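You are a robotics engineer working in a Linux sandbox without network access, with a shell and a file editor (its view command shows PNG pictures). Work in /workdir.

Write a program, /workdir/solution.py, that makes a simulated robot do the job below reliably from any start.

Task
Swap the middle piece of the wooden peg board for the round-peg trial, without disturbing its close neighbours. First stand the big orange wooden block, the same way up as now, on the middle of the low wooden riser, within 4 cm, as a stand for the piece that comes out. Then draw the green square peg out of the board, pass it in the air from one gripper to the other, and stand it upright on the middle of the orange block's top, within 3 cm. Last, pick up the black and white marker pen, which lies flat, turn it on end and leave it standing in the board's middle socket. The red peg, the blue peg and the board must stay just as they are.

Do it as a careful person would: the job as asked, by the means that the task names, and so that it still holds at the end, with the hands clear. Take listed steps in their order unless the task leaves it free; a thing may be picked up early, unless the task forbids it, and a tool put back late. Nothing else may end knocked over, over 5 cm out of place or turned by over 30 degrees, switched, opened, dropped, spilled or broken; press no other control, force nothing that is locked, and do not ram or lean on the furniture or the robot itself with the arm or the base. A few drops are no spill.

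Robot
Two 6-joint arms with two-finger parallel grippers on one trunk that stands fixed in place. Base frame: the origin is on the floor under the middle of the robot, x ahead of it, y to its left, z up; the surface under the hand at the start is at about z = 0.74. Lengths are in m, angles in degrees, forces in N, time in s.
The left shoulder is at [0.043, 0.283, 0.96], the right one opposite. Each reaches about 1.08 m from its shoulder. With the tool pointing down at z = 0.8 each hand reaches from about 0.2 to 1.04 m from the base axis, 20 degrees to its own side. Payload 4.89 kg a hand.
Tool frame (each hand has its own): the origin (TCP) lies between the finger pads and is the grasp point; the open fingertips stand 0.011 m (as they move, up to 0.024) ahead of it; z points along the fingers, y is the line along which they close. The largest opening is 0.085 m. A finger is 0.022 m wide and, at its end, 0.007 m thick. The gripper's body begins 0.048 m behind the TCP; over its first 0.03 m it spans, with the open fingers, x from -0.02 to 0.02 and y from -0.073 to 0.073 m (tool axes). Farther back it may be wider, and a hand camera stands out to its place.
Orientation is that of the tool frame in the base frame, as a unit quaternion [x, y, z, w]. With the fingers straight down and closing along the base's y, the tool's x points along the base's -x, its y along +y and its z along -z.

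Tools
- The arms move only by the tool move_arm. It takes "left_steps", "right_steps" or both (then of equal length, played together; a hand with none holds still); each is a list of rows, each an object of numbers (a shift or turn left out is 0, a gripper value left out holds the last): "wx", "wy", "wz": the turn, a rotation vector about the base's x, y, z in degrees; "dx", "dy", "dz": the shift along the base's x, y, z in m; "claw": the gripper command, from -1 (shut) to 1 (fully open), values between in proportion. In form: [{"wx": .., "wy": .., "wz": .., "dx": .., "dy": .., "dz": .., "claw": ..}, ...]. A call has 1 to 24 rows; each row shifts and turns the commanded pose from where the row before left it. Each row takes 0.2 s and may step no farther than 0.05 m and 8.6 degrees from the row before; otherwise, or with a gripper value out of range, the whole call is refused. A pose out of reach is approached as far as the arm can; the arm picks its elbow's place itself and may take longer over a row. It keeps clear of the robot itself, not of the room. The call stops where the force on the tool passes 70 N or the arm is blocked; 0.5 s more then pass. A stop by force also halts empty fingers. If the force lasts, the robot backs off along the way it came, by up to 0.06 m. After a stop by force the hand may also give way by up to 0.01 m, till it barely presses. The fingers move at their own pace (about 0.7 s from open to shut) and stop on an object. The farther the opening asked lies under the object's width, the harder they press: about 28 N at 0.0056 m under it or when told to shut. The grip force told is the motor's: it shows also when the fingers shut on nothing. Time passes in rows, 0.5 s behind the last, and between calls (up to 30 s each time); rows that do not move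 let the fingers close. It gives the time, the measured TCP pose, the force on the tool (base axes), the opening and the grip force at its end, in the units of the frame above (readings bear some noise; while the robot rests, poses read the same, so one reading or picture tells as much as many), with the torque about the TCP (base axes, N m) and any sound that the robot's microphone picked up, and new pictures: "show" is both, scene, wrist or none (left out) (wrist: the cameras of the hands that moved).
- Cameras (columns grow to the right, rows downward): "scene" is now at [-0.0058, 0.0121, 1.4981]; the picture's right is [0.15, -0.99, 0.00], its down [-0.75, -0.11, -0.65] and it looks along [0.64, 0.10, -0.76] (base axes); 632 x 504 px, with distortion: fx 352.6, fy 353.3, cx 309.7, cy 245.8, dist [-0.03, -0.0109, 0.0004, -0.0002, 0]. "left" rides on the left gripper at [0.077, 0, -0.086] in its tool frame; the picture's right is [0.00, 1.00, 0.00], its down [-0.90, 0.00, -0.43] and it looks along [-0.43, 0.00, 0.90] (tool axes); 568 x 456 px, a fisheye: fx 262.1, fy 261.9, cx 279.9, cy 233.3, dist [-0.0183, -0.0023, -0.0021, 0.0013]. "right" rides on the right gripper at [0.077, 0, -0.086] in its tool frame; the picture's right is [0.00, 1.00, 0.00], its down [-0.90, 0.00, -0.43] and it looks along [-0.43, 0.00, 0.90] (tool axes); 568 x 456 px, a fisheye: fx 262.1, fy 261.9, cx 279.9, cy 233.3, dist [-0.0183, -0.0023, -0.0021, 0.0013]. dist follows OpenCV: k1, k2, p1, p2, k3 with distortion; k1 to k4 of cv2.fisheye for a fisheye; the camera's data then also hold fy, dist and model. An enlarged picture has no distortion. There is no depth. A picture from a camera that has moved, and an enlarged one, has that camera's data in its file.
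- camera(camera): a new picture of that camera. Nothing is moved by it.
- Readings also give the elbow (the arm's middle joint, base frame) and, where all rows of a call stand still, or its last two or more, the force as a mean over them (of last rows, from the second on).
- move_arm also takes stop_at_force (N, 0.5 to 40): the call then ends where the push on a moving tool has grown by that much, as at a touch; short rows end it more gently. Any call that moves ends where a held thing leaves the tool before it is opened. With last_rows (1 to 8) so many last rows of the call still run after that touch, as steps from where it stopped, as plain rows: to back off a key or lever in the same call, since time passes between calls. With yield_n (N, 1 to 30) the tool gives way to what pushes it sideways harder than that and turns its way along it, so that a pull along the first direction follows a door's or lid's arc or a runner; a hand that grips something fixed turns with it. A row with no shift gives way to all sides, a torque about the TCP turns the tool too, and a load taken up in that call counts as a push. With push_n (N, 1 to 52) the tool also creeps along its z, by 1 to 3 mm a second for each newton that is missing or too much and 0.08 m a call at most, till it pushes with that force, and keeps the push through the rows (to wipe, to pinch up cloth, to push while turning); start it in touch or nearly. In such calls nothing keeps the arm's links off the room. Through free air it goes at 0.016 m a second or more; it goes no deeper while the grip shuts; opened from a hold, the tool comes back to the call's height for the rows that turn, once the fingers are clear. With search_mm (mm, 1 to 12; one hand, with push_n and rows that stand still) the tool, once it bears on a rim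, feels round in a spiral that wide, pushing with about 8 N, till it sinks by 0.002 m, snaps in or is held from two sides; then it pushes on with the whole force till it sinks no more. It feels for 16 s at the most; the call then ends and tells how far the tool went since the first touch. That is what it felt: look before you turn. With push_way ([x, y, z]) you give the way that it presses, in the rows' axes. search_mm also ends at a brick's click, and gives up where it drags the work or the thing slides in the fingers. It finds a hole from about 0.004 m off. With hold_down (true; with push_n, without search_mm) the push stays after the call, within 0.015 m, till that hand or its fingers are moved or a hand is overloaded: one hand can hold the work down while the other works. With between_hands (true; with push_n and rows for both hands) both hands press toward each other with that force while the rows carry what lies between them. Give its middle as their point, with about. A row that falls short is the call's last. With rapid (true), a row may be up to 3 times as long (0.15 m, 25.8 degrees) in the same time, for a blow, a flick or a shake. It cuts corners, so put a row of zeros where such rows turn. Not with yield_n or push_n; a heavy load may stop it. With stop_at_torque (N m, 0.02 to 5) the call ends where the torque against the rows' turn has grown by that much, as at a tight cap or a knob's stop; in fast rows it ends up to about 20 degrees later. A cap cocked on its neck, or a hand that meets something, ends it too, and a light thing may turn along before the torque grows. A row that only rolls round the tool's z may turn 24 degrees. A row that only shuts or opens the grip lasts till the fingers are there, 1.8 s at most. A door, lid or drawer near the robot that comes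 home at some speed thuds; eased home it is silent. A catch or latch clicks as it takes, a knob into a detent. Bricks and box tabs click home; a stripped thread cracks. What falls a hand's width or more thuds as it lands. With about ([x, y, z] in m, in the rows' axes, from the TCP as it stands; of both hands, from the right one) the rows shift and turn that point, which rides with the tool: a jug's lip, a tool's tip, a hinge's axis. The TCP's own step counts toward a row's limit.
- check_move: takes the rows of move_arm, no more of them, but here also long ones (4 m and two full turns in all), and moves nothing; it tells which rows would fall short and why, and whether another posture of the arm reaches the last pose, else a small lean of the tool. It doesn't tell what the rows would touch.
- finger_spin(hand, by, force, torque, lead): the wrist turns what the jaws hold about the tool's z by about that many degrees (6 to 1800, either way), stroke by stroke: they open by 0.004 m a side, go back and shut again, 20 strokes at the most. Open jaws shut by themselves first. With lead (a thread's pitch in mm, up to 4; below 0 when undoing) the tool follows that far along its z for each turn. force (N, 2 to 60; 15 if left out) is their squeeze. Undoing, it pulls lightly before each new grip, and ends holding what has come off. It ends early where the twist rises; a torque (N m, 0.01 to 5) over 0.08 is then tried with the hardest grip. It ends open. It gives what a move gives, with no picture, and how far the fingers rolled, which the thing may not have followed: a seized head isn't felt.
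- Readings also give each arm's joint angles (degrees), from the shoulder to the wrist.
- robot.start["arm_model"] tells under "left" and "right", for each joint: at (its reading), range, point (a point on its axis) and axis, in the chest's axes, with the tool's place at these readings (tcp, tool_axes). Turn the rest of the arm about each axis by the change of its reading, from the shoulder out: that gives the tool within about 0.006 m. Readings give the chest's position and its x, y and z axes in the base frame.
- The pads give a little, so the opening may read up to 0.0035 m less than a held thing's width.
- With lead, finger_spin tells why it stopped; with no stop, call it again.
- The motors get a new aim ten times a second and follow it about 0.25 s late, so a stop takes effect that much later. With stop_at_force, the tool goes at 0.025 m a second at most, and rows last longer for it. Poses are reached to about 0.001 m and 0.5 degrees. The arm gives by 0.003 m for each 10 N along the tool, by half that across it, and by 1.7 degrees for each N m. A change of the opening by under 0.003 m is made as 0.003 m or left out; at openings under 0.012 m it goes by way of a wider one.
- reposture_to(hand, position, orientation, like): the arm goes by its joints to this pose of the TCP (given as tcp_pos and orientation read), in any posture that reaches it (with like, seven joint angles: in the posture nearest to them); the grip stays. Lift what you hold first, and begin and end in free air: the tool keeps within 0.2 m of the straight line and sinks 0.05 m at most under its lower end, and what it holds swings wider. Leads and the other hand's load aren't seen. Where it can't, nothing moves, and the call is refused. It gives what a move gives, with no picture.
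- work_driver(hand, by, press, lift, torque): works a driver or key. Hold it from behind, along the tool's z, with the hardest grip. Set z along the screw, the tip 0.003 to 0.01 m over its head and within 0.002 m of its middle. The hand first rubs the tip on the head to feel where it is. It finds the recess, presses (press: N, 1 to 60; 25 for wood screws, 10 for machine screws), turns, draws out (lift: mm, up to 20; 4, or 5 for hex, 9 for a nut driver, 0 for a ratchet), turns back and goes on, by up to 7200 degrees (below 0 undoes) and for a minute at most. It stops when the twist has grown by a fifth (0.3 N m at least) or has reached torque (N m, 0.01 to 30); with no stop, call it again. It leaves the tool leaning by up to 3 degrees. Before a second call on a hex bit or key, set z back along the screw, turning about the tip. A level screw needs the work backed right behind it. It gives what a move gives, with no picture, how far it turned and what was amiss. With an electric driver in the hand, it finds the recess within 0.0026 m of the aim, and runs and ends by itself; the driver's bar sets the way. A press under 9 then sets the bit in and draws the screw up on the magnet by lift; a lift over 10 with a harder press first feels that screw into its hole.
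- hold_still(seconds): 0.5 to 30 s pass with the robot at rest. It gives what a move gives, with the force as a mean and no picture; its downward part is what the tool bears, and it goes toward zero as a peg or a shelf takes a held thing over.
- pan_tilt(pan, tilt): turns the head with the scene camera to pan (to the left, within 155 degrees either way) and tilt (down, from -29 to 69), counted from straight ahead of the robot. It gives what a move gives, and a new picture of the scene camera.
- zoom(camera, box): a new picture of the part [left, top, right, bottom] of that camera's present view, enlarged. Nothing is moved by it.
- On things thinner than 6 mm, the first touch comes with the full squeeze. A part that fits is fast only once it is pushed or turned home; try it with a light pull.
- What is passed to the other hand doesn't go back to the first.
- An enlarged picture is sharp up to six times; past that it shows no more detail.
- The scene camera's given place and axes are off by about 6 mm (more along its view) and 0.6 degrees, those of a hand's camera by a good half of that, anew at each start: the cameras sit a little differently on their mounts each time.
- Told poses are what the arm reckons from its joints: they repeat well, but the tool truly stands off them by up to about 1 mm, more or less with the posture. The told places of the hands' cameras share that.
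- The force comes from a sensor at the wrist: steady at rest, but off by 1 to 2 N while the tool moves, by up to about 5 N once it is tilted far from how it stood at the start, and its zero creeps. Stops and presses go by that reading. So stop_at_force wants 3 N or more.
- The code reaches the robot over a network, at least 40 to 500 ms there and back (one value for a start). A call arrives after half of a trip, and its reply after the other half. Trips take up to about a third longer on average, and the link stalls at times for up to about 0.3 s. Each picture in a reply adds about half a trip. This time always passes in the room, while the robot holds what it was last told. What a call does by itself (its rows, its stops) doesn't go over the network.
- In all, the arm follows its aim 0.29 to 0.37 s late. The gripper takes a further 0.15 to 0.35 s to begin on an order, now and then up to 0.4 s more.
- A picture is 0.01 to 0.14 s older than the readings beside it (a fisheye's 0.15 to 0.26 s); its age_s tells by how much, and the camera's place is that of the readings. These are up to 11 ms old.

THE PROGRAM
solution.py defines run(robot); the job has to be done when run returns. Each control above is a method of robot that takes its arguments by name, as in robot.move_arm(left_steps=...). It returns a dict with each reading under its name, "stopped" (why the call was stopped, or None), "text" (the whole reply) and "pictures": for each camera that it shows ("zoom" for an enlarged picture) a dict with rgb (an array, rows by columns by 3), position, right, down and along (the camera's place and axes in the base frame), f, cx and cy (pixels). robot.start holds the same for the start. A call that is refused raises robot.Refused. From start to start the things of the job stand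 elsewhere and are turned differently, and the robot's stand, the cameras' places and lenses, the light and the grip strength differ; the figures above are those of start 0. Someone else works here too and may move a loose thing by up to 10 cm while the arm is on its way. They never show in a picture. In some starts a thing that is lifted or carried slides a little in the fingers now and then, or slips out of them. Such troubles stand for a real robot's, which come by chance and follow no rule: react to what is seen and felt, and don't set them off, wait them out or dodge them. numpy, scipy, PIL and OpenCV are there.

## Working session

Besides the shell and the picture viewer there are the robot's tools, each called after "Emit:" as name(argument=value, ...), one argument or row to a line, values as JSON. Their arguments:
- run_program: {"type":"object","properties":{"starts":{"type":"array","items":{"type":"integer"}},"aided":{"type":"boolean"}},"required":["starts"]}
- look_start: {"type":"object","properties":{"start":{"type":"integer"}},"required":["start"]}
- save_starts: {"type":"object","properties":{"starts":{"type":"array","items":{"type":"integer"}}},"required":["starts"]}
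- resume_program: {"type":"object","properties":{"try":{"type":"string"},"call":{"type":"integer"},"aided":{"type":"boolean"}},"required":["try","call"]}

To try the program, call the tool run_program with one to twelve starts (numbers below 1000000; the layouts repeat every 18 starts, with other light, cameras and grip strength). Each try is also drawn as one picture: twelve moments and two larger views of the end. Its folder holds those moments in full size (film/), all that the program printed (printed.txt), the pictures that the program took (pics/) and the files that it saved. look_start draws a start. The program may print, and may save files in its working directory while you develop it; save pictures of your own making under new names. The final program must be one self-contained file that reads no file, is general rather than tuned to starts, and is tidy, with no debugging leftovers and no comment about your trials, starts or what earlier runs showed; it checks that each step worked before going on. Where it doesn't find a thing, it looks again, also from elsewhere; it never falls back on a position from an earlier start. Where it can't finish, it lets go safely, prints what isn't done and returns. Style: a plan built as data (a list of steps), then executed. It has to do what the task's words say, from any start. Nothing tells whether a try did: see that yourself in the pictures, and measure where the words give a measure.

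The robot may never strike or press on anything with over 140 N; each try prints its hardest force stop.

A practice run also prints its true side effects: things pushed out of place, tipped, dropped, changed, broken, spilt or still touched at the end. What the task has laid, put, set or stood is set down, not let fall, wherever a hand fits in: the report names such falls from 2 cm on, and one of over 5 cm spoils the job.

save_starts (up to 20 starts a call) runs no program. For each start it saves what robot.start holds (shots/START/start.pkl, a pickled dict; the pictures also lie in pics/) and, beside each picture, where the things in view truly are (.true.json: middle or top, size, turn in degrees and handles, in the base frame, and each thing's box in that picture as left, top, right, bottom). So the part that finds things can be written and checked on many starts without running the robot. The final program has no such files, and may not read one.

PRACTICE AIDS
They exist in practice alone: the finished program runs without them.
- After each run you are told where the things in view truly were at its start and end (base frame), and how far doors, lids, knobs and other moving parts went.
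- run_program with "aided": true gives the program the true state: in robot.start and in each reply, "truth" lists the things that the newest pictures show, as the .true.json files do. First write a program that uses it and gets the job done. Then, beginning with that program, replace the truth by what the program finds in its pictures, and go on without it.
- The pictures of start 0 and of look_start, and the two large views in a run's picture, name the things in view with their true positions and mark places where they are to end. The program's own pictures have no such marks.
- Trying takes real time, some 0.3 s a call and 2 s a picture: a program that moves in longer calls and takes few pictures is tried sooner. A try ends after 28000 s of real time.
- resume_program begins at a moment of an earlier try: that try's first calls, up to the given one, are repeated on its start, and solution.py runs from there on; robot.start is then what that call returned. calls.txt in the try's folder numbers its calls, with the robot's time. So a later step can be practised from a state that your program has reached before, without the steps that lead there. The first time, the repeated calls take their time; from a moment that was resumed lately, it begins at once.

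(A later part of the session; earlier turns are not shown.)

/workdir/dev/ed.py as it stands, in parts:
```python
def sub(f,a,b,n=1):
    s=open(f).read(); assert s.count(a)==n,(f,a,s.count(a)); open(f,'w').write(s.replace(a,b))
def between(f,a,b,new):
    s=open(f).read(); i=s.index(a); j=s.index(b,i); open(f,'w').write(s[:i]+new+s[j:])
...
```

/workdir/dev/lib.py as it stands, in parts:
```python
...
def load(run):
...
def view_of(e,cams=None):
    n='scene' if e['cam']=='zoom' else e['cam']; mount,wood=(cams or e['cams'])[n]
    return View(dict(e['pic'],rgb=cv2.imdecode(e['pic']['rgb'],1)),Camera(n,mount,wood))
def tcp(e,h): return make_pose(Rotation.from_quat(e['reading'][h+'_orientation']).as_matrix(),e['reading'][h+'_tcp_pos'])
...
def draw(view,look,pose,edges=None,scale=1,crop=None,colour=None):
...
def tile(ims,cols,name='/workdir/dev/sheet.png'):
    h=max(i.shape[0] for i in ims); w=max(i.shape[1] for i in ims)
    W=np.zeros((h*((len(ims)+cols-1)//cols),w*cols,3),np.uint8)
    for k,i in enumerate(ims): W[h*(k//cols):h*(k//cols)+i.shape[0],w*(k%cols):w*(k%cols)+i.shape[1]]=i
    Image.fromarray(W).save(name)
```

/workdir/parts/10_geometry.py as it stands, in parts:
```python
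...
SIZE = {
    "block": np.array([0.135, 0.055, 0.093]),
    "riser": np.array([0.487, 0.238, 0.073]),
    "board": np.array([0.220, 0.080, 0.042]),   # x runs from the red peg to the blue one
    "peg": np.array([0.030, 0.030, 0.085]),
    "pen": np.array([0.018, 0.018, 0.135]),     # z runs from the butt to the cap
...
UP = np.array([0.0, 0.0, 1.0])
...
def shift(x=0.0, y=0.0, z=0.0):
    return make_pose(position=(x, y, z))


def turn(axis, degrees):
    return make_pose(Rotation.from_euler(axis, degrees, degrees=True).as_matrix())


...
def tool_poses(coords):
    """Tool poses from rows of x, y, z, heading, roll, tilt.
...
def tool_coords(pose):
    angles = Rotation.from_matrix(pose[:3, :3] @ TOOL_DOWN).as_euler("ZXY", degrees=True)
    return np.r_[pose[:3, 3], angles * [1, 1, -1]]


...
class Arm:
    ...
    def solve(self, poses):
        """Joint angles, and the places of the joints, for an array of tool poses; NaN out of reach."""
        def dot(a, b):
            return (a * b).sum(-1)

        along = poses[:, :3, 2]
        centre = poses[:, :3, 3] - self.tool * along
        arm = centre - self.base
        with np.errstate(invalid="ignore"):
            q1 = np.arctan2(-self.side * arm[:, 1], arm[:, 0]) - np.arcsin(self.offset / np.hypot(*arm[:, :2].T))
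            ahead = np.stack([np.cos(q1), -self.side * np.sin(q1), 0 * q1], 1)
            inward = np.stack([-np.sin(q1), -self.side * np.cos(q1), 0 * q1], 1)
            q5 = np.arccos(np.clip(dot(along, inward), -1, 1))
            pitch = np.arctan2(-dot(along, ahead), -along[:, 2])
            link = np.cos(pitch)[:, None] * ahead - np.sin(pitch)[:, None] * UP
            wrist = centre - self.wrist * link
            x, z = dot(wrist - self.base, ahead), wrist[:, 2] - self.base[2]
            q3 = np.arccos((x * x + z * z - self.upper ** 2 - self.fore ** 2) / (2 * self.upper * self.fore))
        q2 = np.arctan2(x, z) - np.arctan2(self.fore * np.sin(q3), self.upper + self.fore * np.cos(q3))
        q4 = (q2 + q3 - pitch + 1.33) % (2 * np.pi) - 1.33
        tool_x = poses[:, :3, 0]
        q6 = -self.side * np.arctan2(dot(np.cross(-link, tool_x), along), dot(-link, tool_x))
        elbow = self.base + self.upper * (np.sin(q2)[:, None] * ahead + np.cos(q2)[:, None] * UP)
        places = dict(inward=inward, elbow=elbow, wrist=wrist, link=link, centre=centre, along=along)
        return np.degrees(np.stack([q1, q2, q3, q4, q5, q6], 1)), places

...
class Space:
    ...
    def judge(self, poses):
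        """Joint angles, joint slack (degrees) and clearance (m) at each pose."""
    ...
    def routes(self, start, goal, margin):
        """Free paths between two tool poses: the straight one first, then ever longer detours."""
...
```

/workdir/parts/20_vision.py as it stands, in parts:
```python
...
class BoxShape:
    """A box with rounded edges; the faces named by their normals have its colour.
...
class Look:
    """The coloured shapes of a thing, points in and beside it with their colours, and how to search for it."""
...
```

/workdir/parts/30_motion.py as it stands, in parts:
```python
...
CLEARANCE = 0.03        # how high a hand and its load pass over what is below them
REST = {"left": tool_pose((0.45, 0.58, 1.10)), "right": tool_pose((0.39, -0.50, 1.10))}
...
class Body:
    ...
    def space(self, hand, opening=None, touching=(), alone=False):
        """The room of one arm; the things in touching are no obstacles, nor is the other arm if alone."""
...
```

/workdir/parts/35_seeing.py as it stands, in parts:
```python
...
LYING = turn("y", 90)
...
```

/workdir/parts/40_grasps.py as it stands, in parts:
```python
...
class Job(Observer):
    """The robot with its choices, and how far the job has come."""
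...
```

View /workdir/runs/012_start407/film.png

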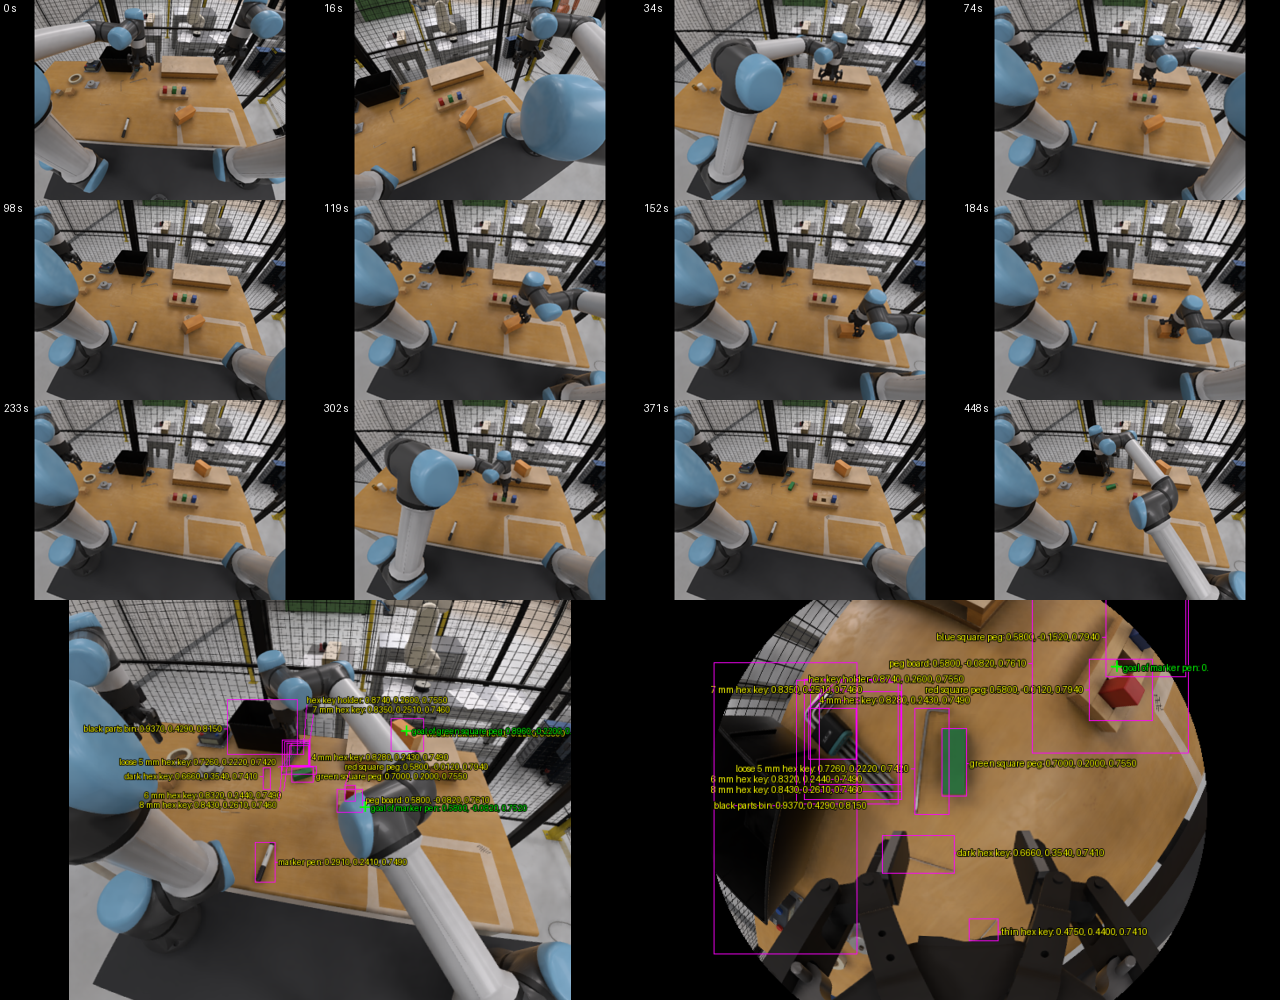

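```bash
cd /workdir && cat dev/lib.py; cat dev/fake.py; grep -v '^\s*$' runs/012_start407/printed.txt | grep -E "fence|CHECK"; tail -12 runs/012_start407/calls.txt
```

```text
import glob,time,sys,pickle
for f in sorted(glob.glob('/workdir/parts/*.py')): exec(compile(open(f).read(),f,'exec'))
exec(open('/workdir/dev/data.py').read())
from PIL import Image
np.set_printoptions(suppress=True,precision=2,linewidth=200)
def load(run):
    L=pickle.load(open(f'/workdir/runs/{run}/log.pkl','rb')); T={}; R={}
    for e in L:
        T.update(truth_of(e['truth'])); e['T']=dict(T)
        for t in e['truth'] or []:
            if t['name'] in NAMES and 'centre' in t: R[NAMES[t['name']]]=t
        e['R']=dict(R)
        (e['cam'],e['pic']),=e['pictures'].items(); e['clock']=e['reading']['clock']
    return L
def view_of(e,cams=None):
    n='scene' if e['cam']=='zoom' else e['cam']; mount,wood=(cams or e['cams'])[n]
    return View(dict(e['pic'],rgb=cv2.imdecode(e['pic']['rgb'],1)),Camera(n,mount,wood))
def tcp(e,h): return make_pose(Rotation.from_quat(e['reading'][h+'_orientation']).as_matrix(),e['reading'][h+'_tcp_pos'])
def err(n,P,T):
    if n=='pen': a=heading(P[:3,2])-heading(T[:3,2]); per=360
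    else: a=heading(P[:3,0])-heading(T[:3,0]); per=LOOKS[n].symmetry
    return np.r_[(P[:3,3]-T[:3,3])*1000,(a+per/2)%per-per/2]
def draw(view,look,pose,edges=None,scale=1,crop=None,colour=None):
    im=view.lens['rgb'] if colour is None else np.repeat((view.likeness(colour)*255).astype(np.uint8)[...,None],3,2)
    im=cv2.resize(im,None,fx=scale,fy=scale,interpolation=cv2.INTER_CUBIC).copy()
    tc=inverse(view.pose())@pose; allp=[]
    for sh in look.shapes:
        p,o,b=(x[0] for x in sh.outline(inverse(tc)[None,:3,3])); uv,seen=view.pixels(apply(tc,p))
        for u in uv[b&seen]: cv2.circle(im,tuple(((u+.5)*scale).astype(int)),1,(0,255,255),-1); allp.append((u+.5)*scale)
    if edges is not None:
        for u,w in zip(edges.pixels,edges.weights):
            if w>0.3: cv2.circle(im,tuple(((u+.5)*scale).astype(int)),1,(255,0,255),-1)
    if crop and allp:
        a=np.array(allp); c=(a.min(0)+a.max(0))/2; r=(a.max(0)-a.min(0)).max()*0.65+5
        M=np.array([[crop/2/r,0,crop/2-c[0]*crop/2/r],[0,crop/2/r,crop/2-c[1]*crop/2/r]]); im=cv2.warpAffine(im,M,(crop,crop),flags=cv2.INTER_AREA)
    elif crop: im=cv2.resize(im,(crop,crop),interpolation=cv2.INTER_AREA)
    return im
def tile(ims,cols,name='/workdir/dev/sheet.png'):
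    h=max(i.shape[0] for i in ims); w=max(i.shape[1] for i in ims)
    W=np.zeros((h*((len(ims)+cols-1)//cols),w*cols,3),np.uint8)
    for k,i in enumerate(ims): W[h*(k//cols):h*(k//cols)+i.shape[0],w*(k%cols):w*(k%cols)+i.shape[1]]=i
    Image.fromarray(W).save(name)
# a purely kinematic stand-in, to try the planner without the simulator
import glob,sys,time
for f in sorted(glob.glob('/workdir/parts/*.py')): exec(compile(open(f).read(),f,'exec'))
exec(open('/workdir/dev/data.py').read())
np.set_printoptions(suppress=True,precision=2,linewidth=250)
class Fake:
    class Refused(Exception): pass
    def __init__(s,start):
        s.start=start; s.r={k:v for k,v in s.start.items() if k.startswith(('left_','right_','clock'))}; s.n=0
    def rep(s,**k): s.n+=1; return {**s.r,'stopped':None,'text':'',**k}
    def move_arm(s,left_steps=None,right_steps=None,**k):
        for h,rows in(('left',left_steps),('right',right_steps)):
            if not rows: continue
            assert len(rows)<=24
            for r in rows:
                d=np.array([r.get(a,0) for a in('dx','dy','dz')]); w=np.array([r.get(a,0) for a in('wx','wy','wz')])
                assert np.linalg.norm(d)<=0.05 and np.linalg.norm(w)<=8.6,(d,w)
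                s.r[h+'_tcp_pos']=list(np.array(s.r[h+'_tcp_pos'])+d)
                s.r[h+'_orientation']=list((Rotation.from_rotvec(w,degrees=True)*Rotation.from_quat(s.r[h+'_orientation'])).as_quat())
                if 'claw' in r:
                    if r['claw']==-1: s.r[h+'_gripper_width']={0.085:0.054,0.062:0.029,0.056:0.017}[round(s.r[h+'_gripper_width'],3)]
                    else: s.r[h+'_gripper_width']=(r['claw']+1)/2*0.085
                s.r['clock']+=0.2
                if k.get('stop_at_force')==TOUCH_N and abs(d[2])<0.0015 and r is rows[7]: return s.rep(stopped='touch')
        return s.rep()
    def hold_still(s,**k): return s.rep()
    def check_move(s,**k): return s.rep()
    def pan_tilt(s,**k): return s.rep(pictures={'scene':s.start['pictures']['scene']})
TRUTH={}; OUT=[]
def spot(self,name,views,region,freedom=None):
    if self.overview is None: self.scene()
    if name not in self.at or name in TRUTH.get('fresh',()): self.note(name,TRUTH[name])
    return True
Observer.spot=spot; Observer.view=lambda s,h:None; Observer.close_up=lambda s,*a:[None]; Observer.still_there=lambda *a:True; Observer.check_grip=lambda *a:0.0
def track(look,pose,*a): return Fit(pose,1,[])
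def calibrate(b,f): return b
def fit_in_socket(p,v): return Fit(p,1,[])
OFF=[-.15,-.15,-.2,-.05,-.2,-.1,-.2,-.1,-.05,-.25,-.15,-.3,-.05,-.2,0,-.1,-.25,0]; CUR=[0]
Observer.fence_off=lambda s:s.walls.append((shift(1.02,-.315+OFF[CUR[0]%18]-.56,1),np.array([1,1,2.])))
def wrap(name):
    f=getattr(Job,name)
    def g(s,*a):
        t=time.time(); r=f(s,*a); p=r.pose if isinstance(r,Grip) else r
        h=r.hand if isinstance(r,Grip) else s.holder(a[0]) or a[0]
        extra=''
        if name=='choose_place' and a[0]=='pen':
            sp=s.space(h,0.056,('pen',),alone=True); pen=raised(s.place_of('pen'),0.055)
            extra=f' hid {sp.hides(raised(p,0.055),s.overview.pose()[:3,3],pen[:3,3]-np.outer((0.02,0.06),UP))} clr {sp.judge(p[None])[2][0]:.3f}'
        OUT.append(f"{name[7]}:{a[0][0]}{h[0].upper()} {tool_coords(p)[[3,5]].round()} sl{s.arms[h].slack(s.arms[h].solve(p[None])[0])[0]:.0f}"+(f' {p[:2,3]}' if name=='choose_meeting' else '')+extra+f' {time.time()-t:.0f}s'); return r
    setattr(Job,name,g)
for n in('choose_grip','choose_place','choose_meeting'): wrap(n)
if __name__=='__main__':
    for i,s,T in shots(map(int,sys.argv[1:])):
        CUR[0]=i; TRUTH.clear(); TRUTH.update(T); OUT.clear(); t=time.time(); f=Fake(s); print('==',i,end=' '); run(f); print('   ',' | '.join(OUT),'calls',f.n,'clock',round(f.r['clock']),'cpu',round(time.time()-t,1),flush=True)
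  15.6 fence_off edge -0.61
236 426.2 s move_arm
237 427.4 s hold_still
238 430.4 s move_arm
239 431.6 s hold_still
240 434.4 s move_arm
241 435.6 s hold_still
242 438.3 s move_arm
243 439.6 s hold_still
244 442.6 s move_arm
245 443.8 s hold_still
246 446.4 s move_arm
247 447.6 s hold_still
```

```bash
cd /workdir && cat > dev/t_route.py <<'EOF'
exec(open('/workdir/dev/lib.py').read())
L=load('012_start407'); e=L[-1]
s=pickle.load(open('/workdir/shots/11/start.pkl','rb'))
class R: start=s
job=Job(R); job.reading.update(e['reading']); job.at=dict(e['at']); job.at['green']=shift(.7,.2,.755)@turn('z',-31)@LYING
job.walls.append((shift(1.02,-.61-.56,1),np.array([1,1,2.])))
for z in (0.04,0.1,0.16,0.22,0.3,0.4):
  start=tool_poses([0.7,0.202,0.763,123.148,0.629,-8.638])[0]@shift(z=-z)
  sp=job.space('right',0.062)
  print(z,sp.arm.solve(np.array([start,REST['right']]))[0],sp.judge(np.array([start]))[1:], len(list(islice(sp.routes(start,REST['right'],CLEARANCE),3))))
print(tool_coords(job.tcp('left')))
EOF
python3 dev/t_route.py; sed -n 222,236p runs/012_start407/calls.txt
```

```text
0.04 [[ 38.25  72.45  23.96  95.01  98.55 -84.84]
 [-36.85 -25.02 115.45  90.43  90.   -36.85]] (array([13.96]), array([0.02])) 3
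0.1 [[ 38.82  72.82  14.51  85.84  98.53 -84.26]
 [-36.85 -25.02 115.45  90.43  90.   -36.85]] (array([4.51]), array([0.07])) 3
0.16 [[ 39.39    nan    nan    nan  98.52 -83.69]
 [-36.85 -25.02 115.45  90.43  90.   -36.85]] (array([-90.]), array([-1.])) 0
0.22 [[ 39.95    nan    nan    nan  98.5  -83.12]
 [-36.85 -25.02 115.45  90.43  90.   -36.85]] (array([-90.]), array([-1.])) 0
0.3 [[ 40.7     nan    nan    nan  98.48 -82.36]
 [-36.85 -25.02 115.45  90.43  90.   -36.85]] (array([-90.]), array([-1.])) 0
0.4 [[ 41.63    nan    nan    nan  98.45 -81.43]
 [-36.85 -25.02 115.45  90.43  90.   -36.85]] (array([-90.]), array([-1.])) 0
[ 0.45  0.58  1.1   0.11 -0.23  0.11]
222 399.7 s move_arm
223 400.9 s hold_still
224 403.1 s move_arm
225 404.4 s hold_still
226 404.6 s camera
227 405.0 s zoom
228 406.7 s check_move
229 409.6 s move_arm
230 412.8 s move_arm
231 414.0 s hold_still
232 415.6 s move_arm
233 418.2 s move_arm
234 420.6 s move_arm
235 421.8 s hold_still
236 426.2 s move_arm
```

```bash
cd /workdir && python3 - <<'EOF'
import pickle
s=pickle.load(open('/workdir/shots/11/start.pkl','rb'))
print(s['arm_model']['right']['range'], s['arm_model']['left']['range'])
EOF
for d in runs/01[12]_*; do echo $d $(grep -h -E "choose_meeting|choose_place green" $d/printed.txt | cut -c8- | tr -s ' ' | sed 's/choose_//'); done
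cat > dev/t_peg.py <<'EOF'
exec(open('/workdir/dev/lib.py').read())
L=load('012_start407'); ims=[]
for e in L:
    if e['clock']>360 and e['clock']<406:
        print(e['clock'],e['cam'],e['tag'],[t for t in e['truth'] if 'green' in t['name']][:1] if e['clock']>404.8 else '')
        v=view_of(e); ims.append(draw(v,Look([BoxShape("green", SIZE["peg"], rounding=0.0015)],[],0,0,0),e['T']['green'],scale=3,crop=400))
tile(ims,4)
EOF
python3 dev/t_peg.py
```

```text
[[-170.0, 170.0], [-95.0, 112.0], [0.0, 0.0], [2.0, 164.0], [-66.0, 273.0], [-170.0, 170.0], [-175.0, 175.0]] [[-170.0, 170.0], [-95.0, 112.0], [0.0, 0.0], [2.0, 164.0], [-66.0, 273.0], [-170.0, 170.0], [-175.0, 175.0]]
runs/011_start11 meeting left [ 0.56 0.2 0.893 9.516 0.464 -12.09 ] place green [ 0.886 -0.22 0.938 0.085 0.161 65.959]
runs/011_start14 meeting right [ 0.4 -0.16 0.892 -79.622 -0.015 -11.995] place green [ 0.942 0.012 0.934 -49.127 -0.344 64.021]
runs/011_start17 meeting right [ 0.56 -0.04 0.893 -59.929 0.028 -12.19 ] place green [ 0.989 0.067 0.937 -39.697 -0.279 64.546]
runs/011_start3 meeting right [ 0.64 -0.08 0.893 0.334 -0.155 -11.096] place green [ 0.887 0.051 0.939 -10.023 -0.025 64.534]
runs/011_start8 meeting right [ 0.56 0. 0.894 0.133 -0.865 -21.839] place green [ 0.991 0.108 0.931 -29.772 -0.185 66.776]
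runs/011_start9 meeting left [ 0.521 0.121 0.892 69.91 0.371 -12.089] place green [ 0.865 -0.291 0.935 19.249 0.199 64.47 ]
runs/012_start400 meeting right [ 0.399 -0.16 0.893 -79.218 0.103 -12.025] place green [ 0.891 -0.157 0.937 -49.547 0.014 64.798]
runs/012_start401 meeting left [ 0.561 0.24 0.894 9.821 0.456 -11.751] place green [ 0.809 -0.141 0.934 19.826 0.121 64.946]
runs/012_start402 meeting left [ 0.6 0.24 0.893 9.808 0.904 -12.078] place green [ 0.942 -0.173 0.938 29.768 0.483 64.046]
runs/012_start403 meeting right [ 0.4 -0.161 0.893 -79.633 -0.056 -11.468] place green [ 0.99 0.049 0.935 -49.718 -0.19 65.254]
runs/012_start404 meeting right [ 0.559 -0. 0.892 0.041 0.173 -11.536] place green [ 0.988 0.107 0.936 -29.794 -0.107 65.902]
runs/012_start405 meeting left [ 0.52 0.12 0.893 69.71 0.334 -11.887] place green [ 0.862 -0.287 0.937 19.635 -0.035 64.866]
runs/012_start406 meeting left [ 0.521 0.161 0.892 70.158 0.104 -12.195] meeting left [ 0.562 0.24 0.891 9.685 -0.141 -21.914] meeting left [ 0.6 0.12 0.892 69.9 0.452 -32.069] place green [ 0.939 -0.245 0.936 -10.045 0.422 64.859]
runs/012_start407 meeting left [ 0.6 0.279 0.892 9.588 0.404 -12.253] place green [ 0.889 -0.226 0.936 29.765 0.02 65.581]
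runs/012_start408 meeting right [ 0.64 -0.039 0.893 -59.65 -0.251 -11.512] place green [ 0.939 0.087 0.936 -39.772 -0.444 64.417]
runs/012_start409 meeting left [ 0.48 0.12 0.893 69.794 0.534 -12.029] place green [ 0.992 -0.103 0.938 49.299 0.004 65.62 ]
runs/012_start410 meeting right [ 0.4 -0.159 0.893 -79.412 -0.159 -11.901] place green [ 0.939 0.012 0.936 -39.614 0.255 65.974]
runs/012_start411 meeting right [ 0.4 -0.16 0.892 -79.815 -0.333 -11.966] place green [ 0.989 0.059 0.935 -48.862 -0.964 63.749]
371.1 scene pick/find 
371.1 zoom pick/find 
385.5 right pick/aim 
390.1 right pick/aim 
394.6 right pick/aim/still_there 
404.4 right pick/check_grip 
404.4 zoom pick/check_grip 
```

View /workdir/dev/sheet.png

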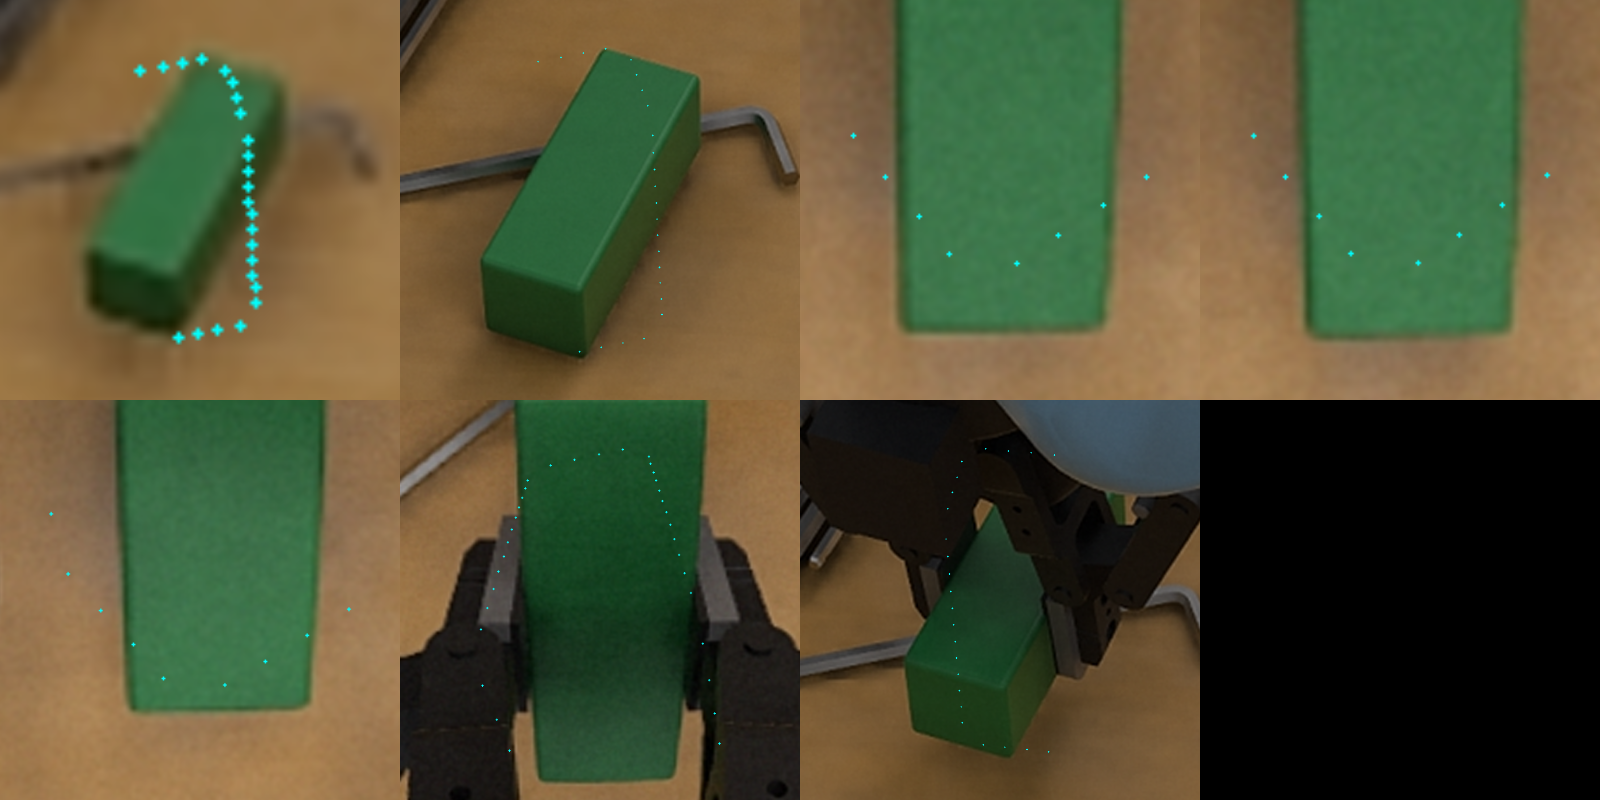

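```bash
cd /workdir && cat > dev/t_peg2.py <<'EOF'
exec(open('/workdir/dev/lib.py').read())
L=load('012_start407')
for e in L:
    if e['clock']>350 and e['clock']<406:
        print(e['clock'],e['cam'],e['tag'],e['R']['green'], e['at']['green'][:3,2:].T if 'green' in e['at'] else '')
EOF
python3 dev/t_peg2.py | cut -c1-420; cat dev/data.py; for d in runs/*; do grep -H "TRUE SLIDE green" $d/printed.txt | cut -c6-140; done
```

```text
354.9 right hand_over/check_grip {'name': 'green square peg', 'centre': [0.6, 0.28, 0.854], 'size': [0.03, 0.03, 0.085], 'yaw': -171.0, 'tilt': 0, 'foot_top_z': [0.811, 0.896]} 
354.9 zoom hand_over/check_grip {'name': 'green square peg', 'centre': [0.6, 0.28, 0.854], 'size': [0.03, 0.03, 0.085], 'yaw': -171.0, 'tilt': 0, 'foot_top_z': [0.811, 0.896]} 
354.9 zoom put {'name': 'green square peg', 'centre': [0.6, 0.28, 0.854], 'size': [0.03, 0.03, 0.085], 'yaw': -171.0, 'tilt': 0, 'foot_top_z': [0.811, 0.896]} 
371.1 scene pick/find {'name': 'green square peg', 'centre': [0.71, 0.198, 0.758], 'size': [0.03, 0.03, 0.085], 'yaw': -155.0, 'tilt': 87, 'foot_top_z': [0.74, 0.775]} 
371.1 zoom pick/find {'name': 'green square peg', 'centre': [0.71, 0.198, 0.758], 'size': [0.03, 0.03, 0.085], 'yaw': -155.0, 'tilt': 87, 'foot_top_z': [0.74, 0.775]} 
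385.5 right pick/aim {'name': 'green square peg', 'centre': [0.71, 0.198, 0.758], 'size': [0.03, 0.03, 0.085], 'yaw': -155.0, 'tilt': 87, 'foot_top_z': [0.74, 0.775]} [[ 0.98 -0.2   0.  ]
 [ 0.71  0.2   0.75]]
390.1 right pick/aim {'name': 'green square peg', 'centre': [0.71, 0.198, 0.758], 'size': [0.03, 0.03, 0.085], 'yaw': -155.0, 'tilt': 87, 'foot_top_z': [0.74, 0.775]} [[ 0.98 -0.21  0.  ]
 [ 0.71  0.2   0.76]]
394.6 right pick/aim/still_there {'name': 'green square peg', 'centre': [0.71, 0.198, 0.758], 'size': [0.03, 0.03, 0.085], 'yaw': -155.0, 'tilt': 87, 'foot_top_z': [0.74, 0.775]} [[ 0.98 -0.21  0.  ]
 [ 0.71  0.2   0.76]]
404.4 right pick/check_grip {'name': 'green square peg', 'centre': [0.71, 0.197, 0.788], 'size': [0.03, 0.03, 0.085], 'yaw': -179.0, 'tilt': 87, 'foot_top_z': [0.77, 0.805]} 
404.4 zoom pick/check_grip {'name': 'green square peg', 'centre': [0.71, 0.197, 0.788], 'size': [0.03, 0.03, 0.085], 'yaw': -179.0, 'tilt': 87, 'foot_top_z': [0.77, 0.805]} 
import pickle, json, glob, numpy as np
NAMES={"wooden block":"block","wooden riser":"riser","peg board":"board","red square peg":"red","green square peg":"green","blue square peg":"blue","marker pen":"pen"}
def true_pose(t):
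    n=NAMES[t["name"]]
    if "centre" not in t: return shift(t["top"][0],t["top"][1],t["top"][2]-0.0365)@turn("z",t["yaw"])
    if n=="pen": return shift(*t["centre"])@turn("z",t["yaw"])@turn("y",90-t["tilt"])
    return shift(*t["centre"])@turn("z",t["yaw"])
def truth_of(things):
    out={}
    for t in things or []:
        if t["name"] in NAMES and ("centre" in t or NAMES[t["name"]] not in out): out[NAMES[t["name"]]]=true_pose(t)
    return out
def shots(ids):
    for i in ids:
        s=pickle.load(open(f'/workdir/shots/{i}/start.pkl','rb')); th=[]
        for c in ('scene','left','right'): th+=json.load(open(f'/workdir/shots/{i}/pics/000_{c}.true.json'))['things']
        T=truth_of(th); T.setdefault('board',shift(z=-0.033)@T['green'])
        yield i,s,T
def logs(pattern):
    for f in sorted(glob.glob(f'/workdir/runs/{pattern}/log.pkl')):
        L=pickle.load(open(f,'rb')); T={}
        for e in L:
            T.update(truth_of(e['truth'])); e['T']=dict(T)
        yield f.split('/')[-2],L
007_start3/printed.txt: 221.4   TRUE SLIDE green in right [-15.   0.  36.] -> [ 12.   1. 122.] tilt 0 z 0.782 hand_over
007_start3/printed.txt: 300.3   TRUE SLIDE green in right [-15.   0.   3.] -> [-11.  -0.   4.] tilt 2 z 0.98 put/carry
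008_start13/printed.txt: 223.9   TRUE SLIDE green in left [-20.  -1.  32.] -> [-32.  -1. 110.] tilt 0 z 0.783 hand_over
008_start13/printed.txt: 261.9   TRUE SLIDE green in left [-7.  0. 37.] -> [ 13. -15. 121.] tilt 90 z 0.755 hand_over
009_start0/printed.txt: 236.8   TRUE SLIDE green in right [-7. -0. 38.] -> [  7. -17. 135.] tilt 0 z 0.782 hand_over
009_start13/printed.txt: 191.5   TRUE SLIDE green in left [-8.  0. 38.] -> [-24. -41. 104.] tilt 0 z 0.782 hand_over
012_start406/printed.txt: 222.8   TRUE SLIDE green in left [-7. -0. 37.] -> [-22.  -1. 108.] tilt 0 z 0.782 hand_over
012_start406/printed.txt: 264.1   TRUE SLIDE green in left [-14.  -0.  36.] -> [-35. -12.  92.] tilt 0 z 0.782 hand_over
012_start406/printed.txt: 342.9   TRUE SLIDE green in right [-14.  -0.   4.] -> [-10.   0.   6.] tilt 3 z 0.934 put/carry
012_start406/printed.txt: 346.5   TRUE SLIDE green in right [-10.   0.   6.] -> [-7. -0.  6.] tilt 5 z 0.975 put/carry
012_start407/printed.txt: 359.7   TRUE SLIDE green in right [-16.  -0.   3.] -> [82. 33. 99.] tilt 87 z 0.758 put/carry
```

```bash
cd /workdir && cp -r parts dev/parts_v3 && cat dev/ed.py && python3 - <<'EOF'
exec(open('dev/ed.py').read())
sub(P,'''        """Joint angles, and the places of the joints, for an array of tool poses; NaN out of reach."""
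''','''        """Joint angles, and the places of the joints, for an array of tool poses; stretched if out of reach."""
''')
between(P,'''        with np.errstate(invalid="ignore"):
''','''        q2 = np.arctan2(x, z)''','''        q1 = np.arctan2(-self.side * arm[:, 1], arm[:, 0]) - np.arcsin((self.offset / np.hypot(*arm[:, :2].T)).clip(0, 1))
        ahead = np.stack([np.cos(q1), -self.side * np.sin(q1), 0 * q1], 1)
        inward = np.stack([-np.sin(q1), -self.side * np.cos(q1), 0 * q1], 1)
        q5 = np.arccos(dot(along, inward).clip(-1, 1))
        pitch = np.arctan2(-dot(along, ahead), -along[:, 2])
        link = np.cos(pitch)[:, None] * ahead - np.sin(pitch)[:, None] * UP
        wrist = centre - self.wrist * link
        x, z = dot(wrist - self.base, ahead), wrist[:, 2] - self.base[2]
        q3 = np.arccos(((x * x + z * z - self.upper ** 2 - self.fore ** 2) / (2 * self.upper * self.fore)).clip(-1, 1))
''')
EOF
sed -n '/def solve/,/def link_balls/p' parts/10_geometry.py; grep -n "nan\|slack" parts/*.py | cut -c1-170
```

```text
def sub(f,a,b,n=1):
    s=open(f).read(); assert s.count(a)==n,(f,a,s.count(a)); open(f,'w').write(s.replace(a,b))
def between(f,a,b,new):
    s=open(f).read(); i=s.index(a); j=s.index(b,i); open(f,'w').write(s[:i]+new+s[j:])
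P,V,M,S,G,T=['/workdir/parts/'+n+'.py' for n in('10_geometry','20_vision','30_motion','35_seeing','40_grasps','50_steps')]
    def solve(self, poses):
        """Joint angles, and the places of the joints, for an array of tool poses; stretched if out of reach."""
        def dot(a, b):
            return (a * b).sum(-1)

        along = poses[:, :3, 2]
        centre = poses[:, :3, 3] - self.tool * along
        arm = centre - self.base
        q1 = np.arctan2(-self.side * arm[:, 1], arm[:, 0]) - np.arcsin((self.offset / np.hypot(*arm[:, :2].T)).clip(0, 1))
        ahead = np.stack([np.cos(q1), -self.side * np.sin(q1), 0 * q1], 1)
        inward = np.stack([-np.sin(q1), -self.side * np.cos(q1), 0 * q1], 1)
        q5 = np.arccos(dot(along, inward).clip(-1, 1))
        pitch = np.arctan2(-dot(along, ahead), -along[:, 2])
        link = np.cos(pitch)[:, None] * ahead - np.sin(pitch)[:, None] * UP
        wrist = centre - self.wrist * link
        x, z = dot(wrist - self.base, ahead), wrist[:, 2] - self.base[2]
        q3 = np.arccos(((x * x + z * z - self.upper ** 2 - self.fore ** 2) / (2 * self.upper * self.fore)).clip(-1, 1))
        q2 = np.arctan2(x, z) - np.arctan2(self.fore * np.sin(q3), self.upper + self.fore * np.cos(q3))
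        q4 = (q2 + q3 - pitch + 1.33) % (2 * np.pi) - 1.33
        tool_x = poses[:, :3, 0]
        q6 = -self.side * np.arctan2(dot(np.cross(-link, tool_x), along), dot(-link, tool_x))
        elbow = self.base + self.upper * (np.sin(q2)[:, None] * ahead + np.cos(q2)[:, None] * UP)
        places = dict(inward=inward, elbow=elbow, wrist=wrist, link=link, centre=centre, along=along)
        return np.degrees(np.stack([q1, q2, q3, q4, q5, q6], 1)), places

    def slack(self, angles):
        """Degrees left to the nearest joint limit, stretched elbow or straight wrist; below 0 if none."""
        room = np.minimum(angles - self.limits[:, 0], self.limits[:, 1] - angles).min(1)
        room = np.minimum.reduce([room, angles[:, 2] - 10, angles[:, 4] - 12, 165 - angles[:, 4]])
        return np.nan_to_num(room, nan=-90.0)

    def link_balls(self, places):
parts/10_geometry.py:227:    def slack(self, angles):
parts/10_geometry.py:231:        return np.nan_to_num(room, nan=-90.0)
parts/10_geometry.py:289:        """Joint angles, joint slack (degrees) and clearance (m) at each pose."""
parts/10_geometry.py:303:        return angles, self.arm.slack(angles), np.nan_to_num(np.min(gaps, 0), nan=-1.0)
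parts/10_geometry.py:306:        """The least joint slack along a path, or None if the arm cannot follow it."""
parts/10_geometry.py:308:        if self.arm.slack(angles).min() < 0 or (len(poses) > 1 and np.abs(np.diff(angles, axis=0)).max() > 25):
parts/10_geometry.py:310:        _, slack, clear = self.judge(poses)
parts/10_geometry.py:311:        return slack.min() if clear.min() >= margin else None
parts/10_geometry.py:344:        if np.isnan(roll[1]).any():
parts/10_geometry.py:346:        swing = self.arm.side * np.nan_to_num((roll[1, 5] - roll[0, 5]) - (roll[1, 0] - roll[0, 0]))
parts/30_motion.py:83:        return balls[:, ~np.isnan(balls[0]).any(1)]
parts/40_grasps.py:20:    """A score for the joint slack and clearance at some tool poses; None if one of them is not free."""
parts/40_grasps.py:21:    _, slack, clear = space.judge(np.array(poses))
parts/40_grasps.py:22:    if slack.min() < 0 or clear.min() < 0.006:
parts/40_grasps.py:24:    return min(slack.min(), 25) + 0.02 * slack.min() + 500 * min(clear.min(), 0.02)
parts/40_grasps.py:141:            return np.nan_to_num(self.arms[hand].solve(pose[None])[0][0, 5])
parts/40_grasps.py:197:        slack = np.min([self.arms[hand].slack(self.arms[hand].solve(pegs @ pose)[0]) for hand, pose in plans], 0)
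parts/40_grasps.py:198:        score = np.minimum(slack, 30) + 0.1 * slack + self.stray(len(pegs))
parts/40_grasps.py:202:        for index in np.argsort(-np.where(slack > 0, score, -np.inf))[:600]:
```

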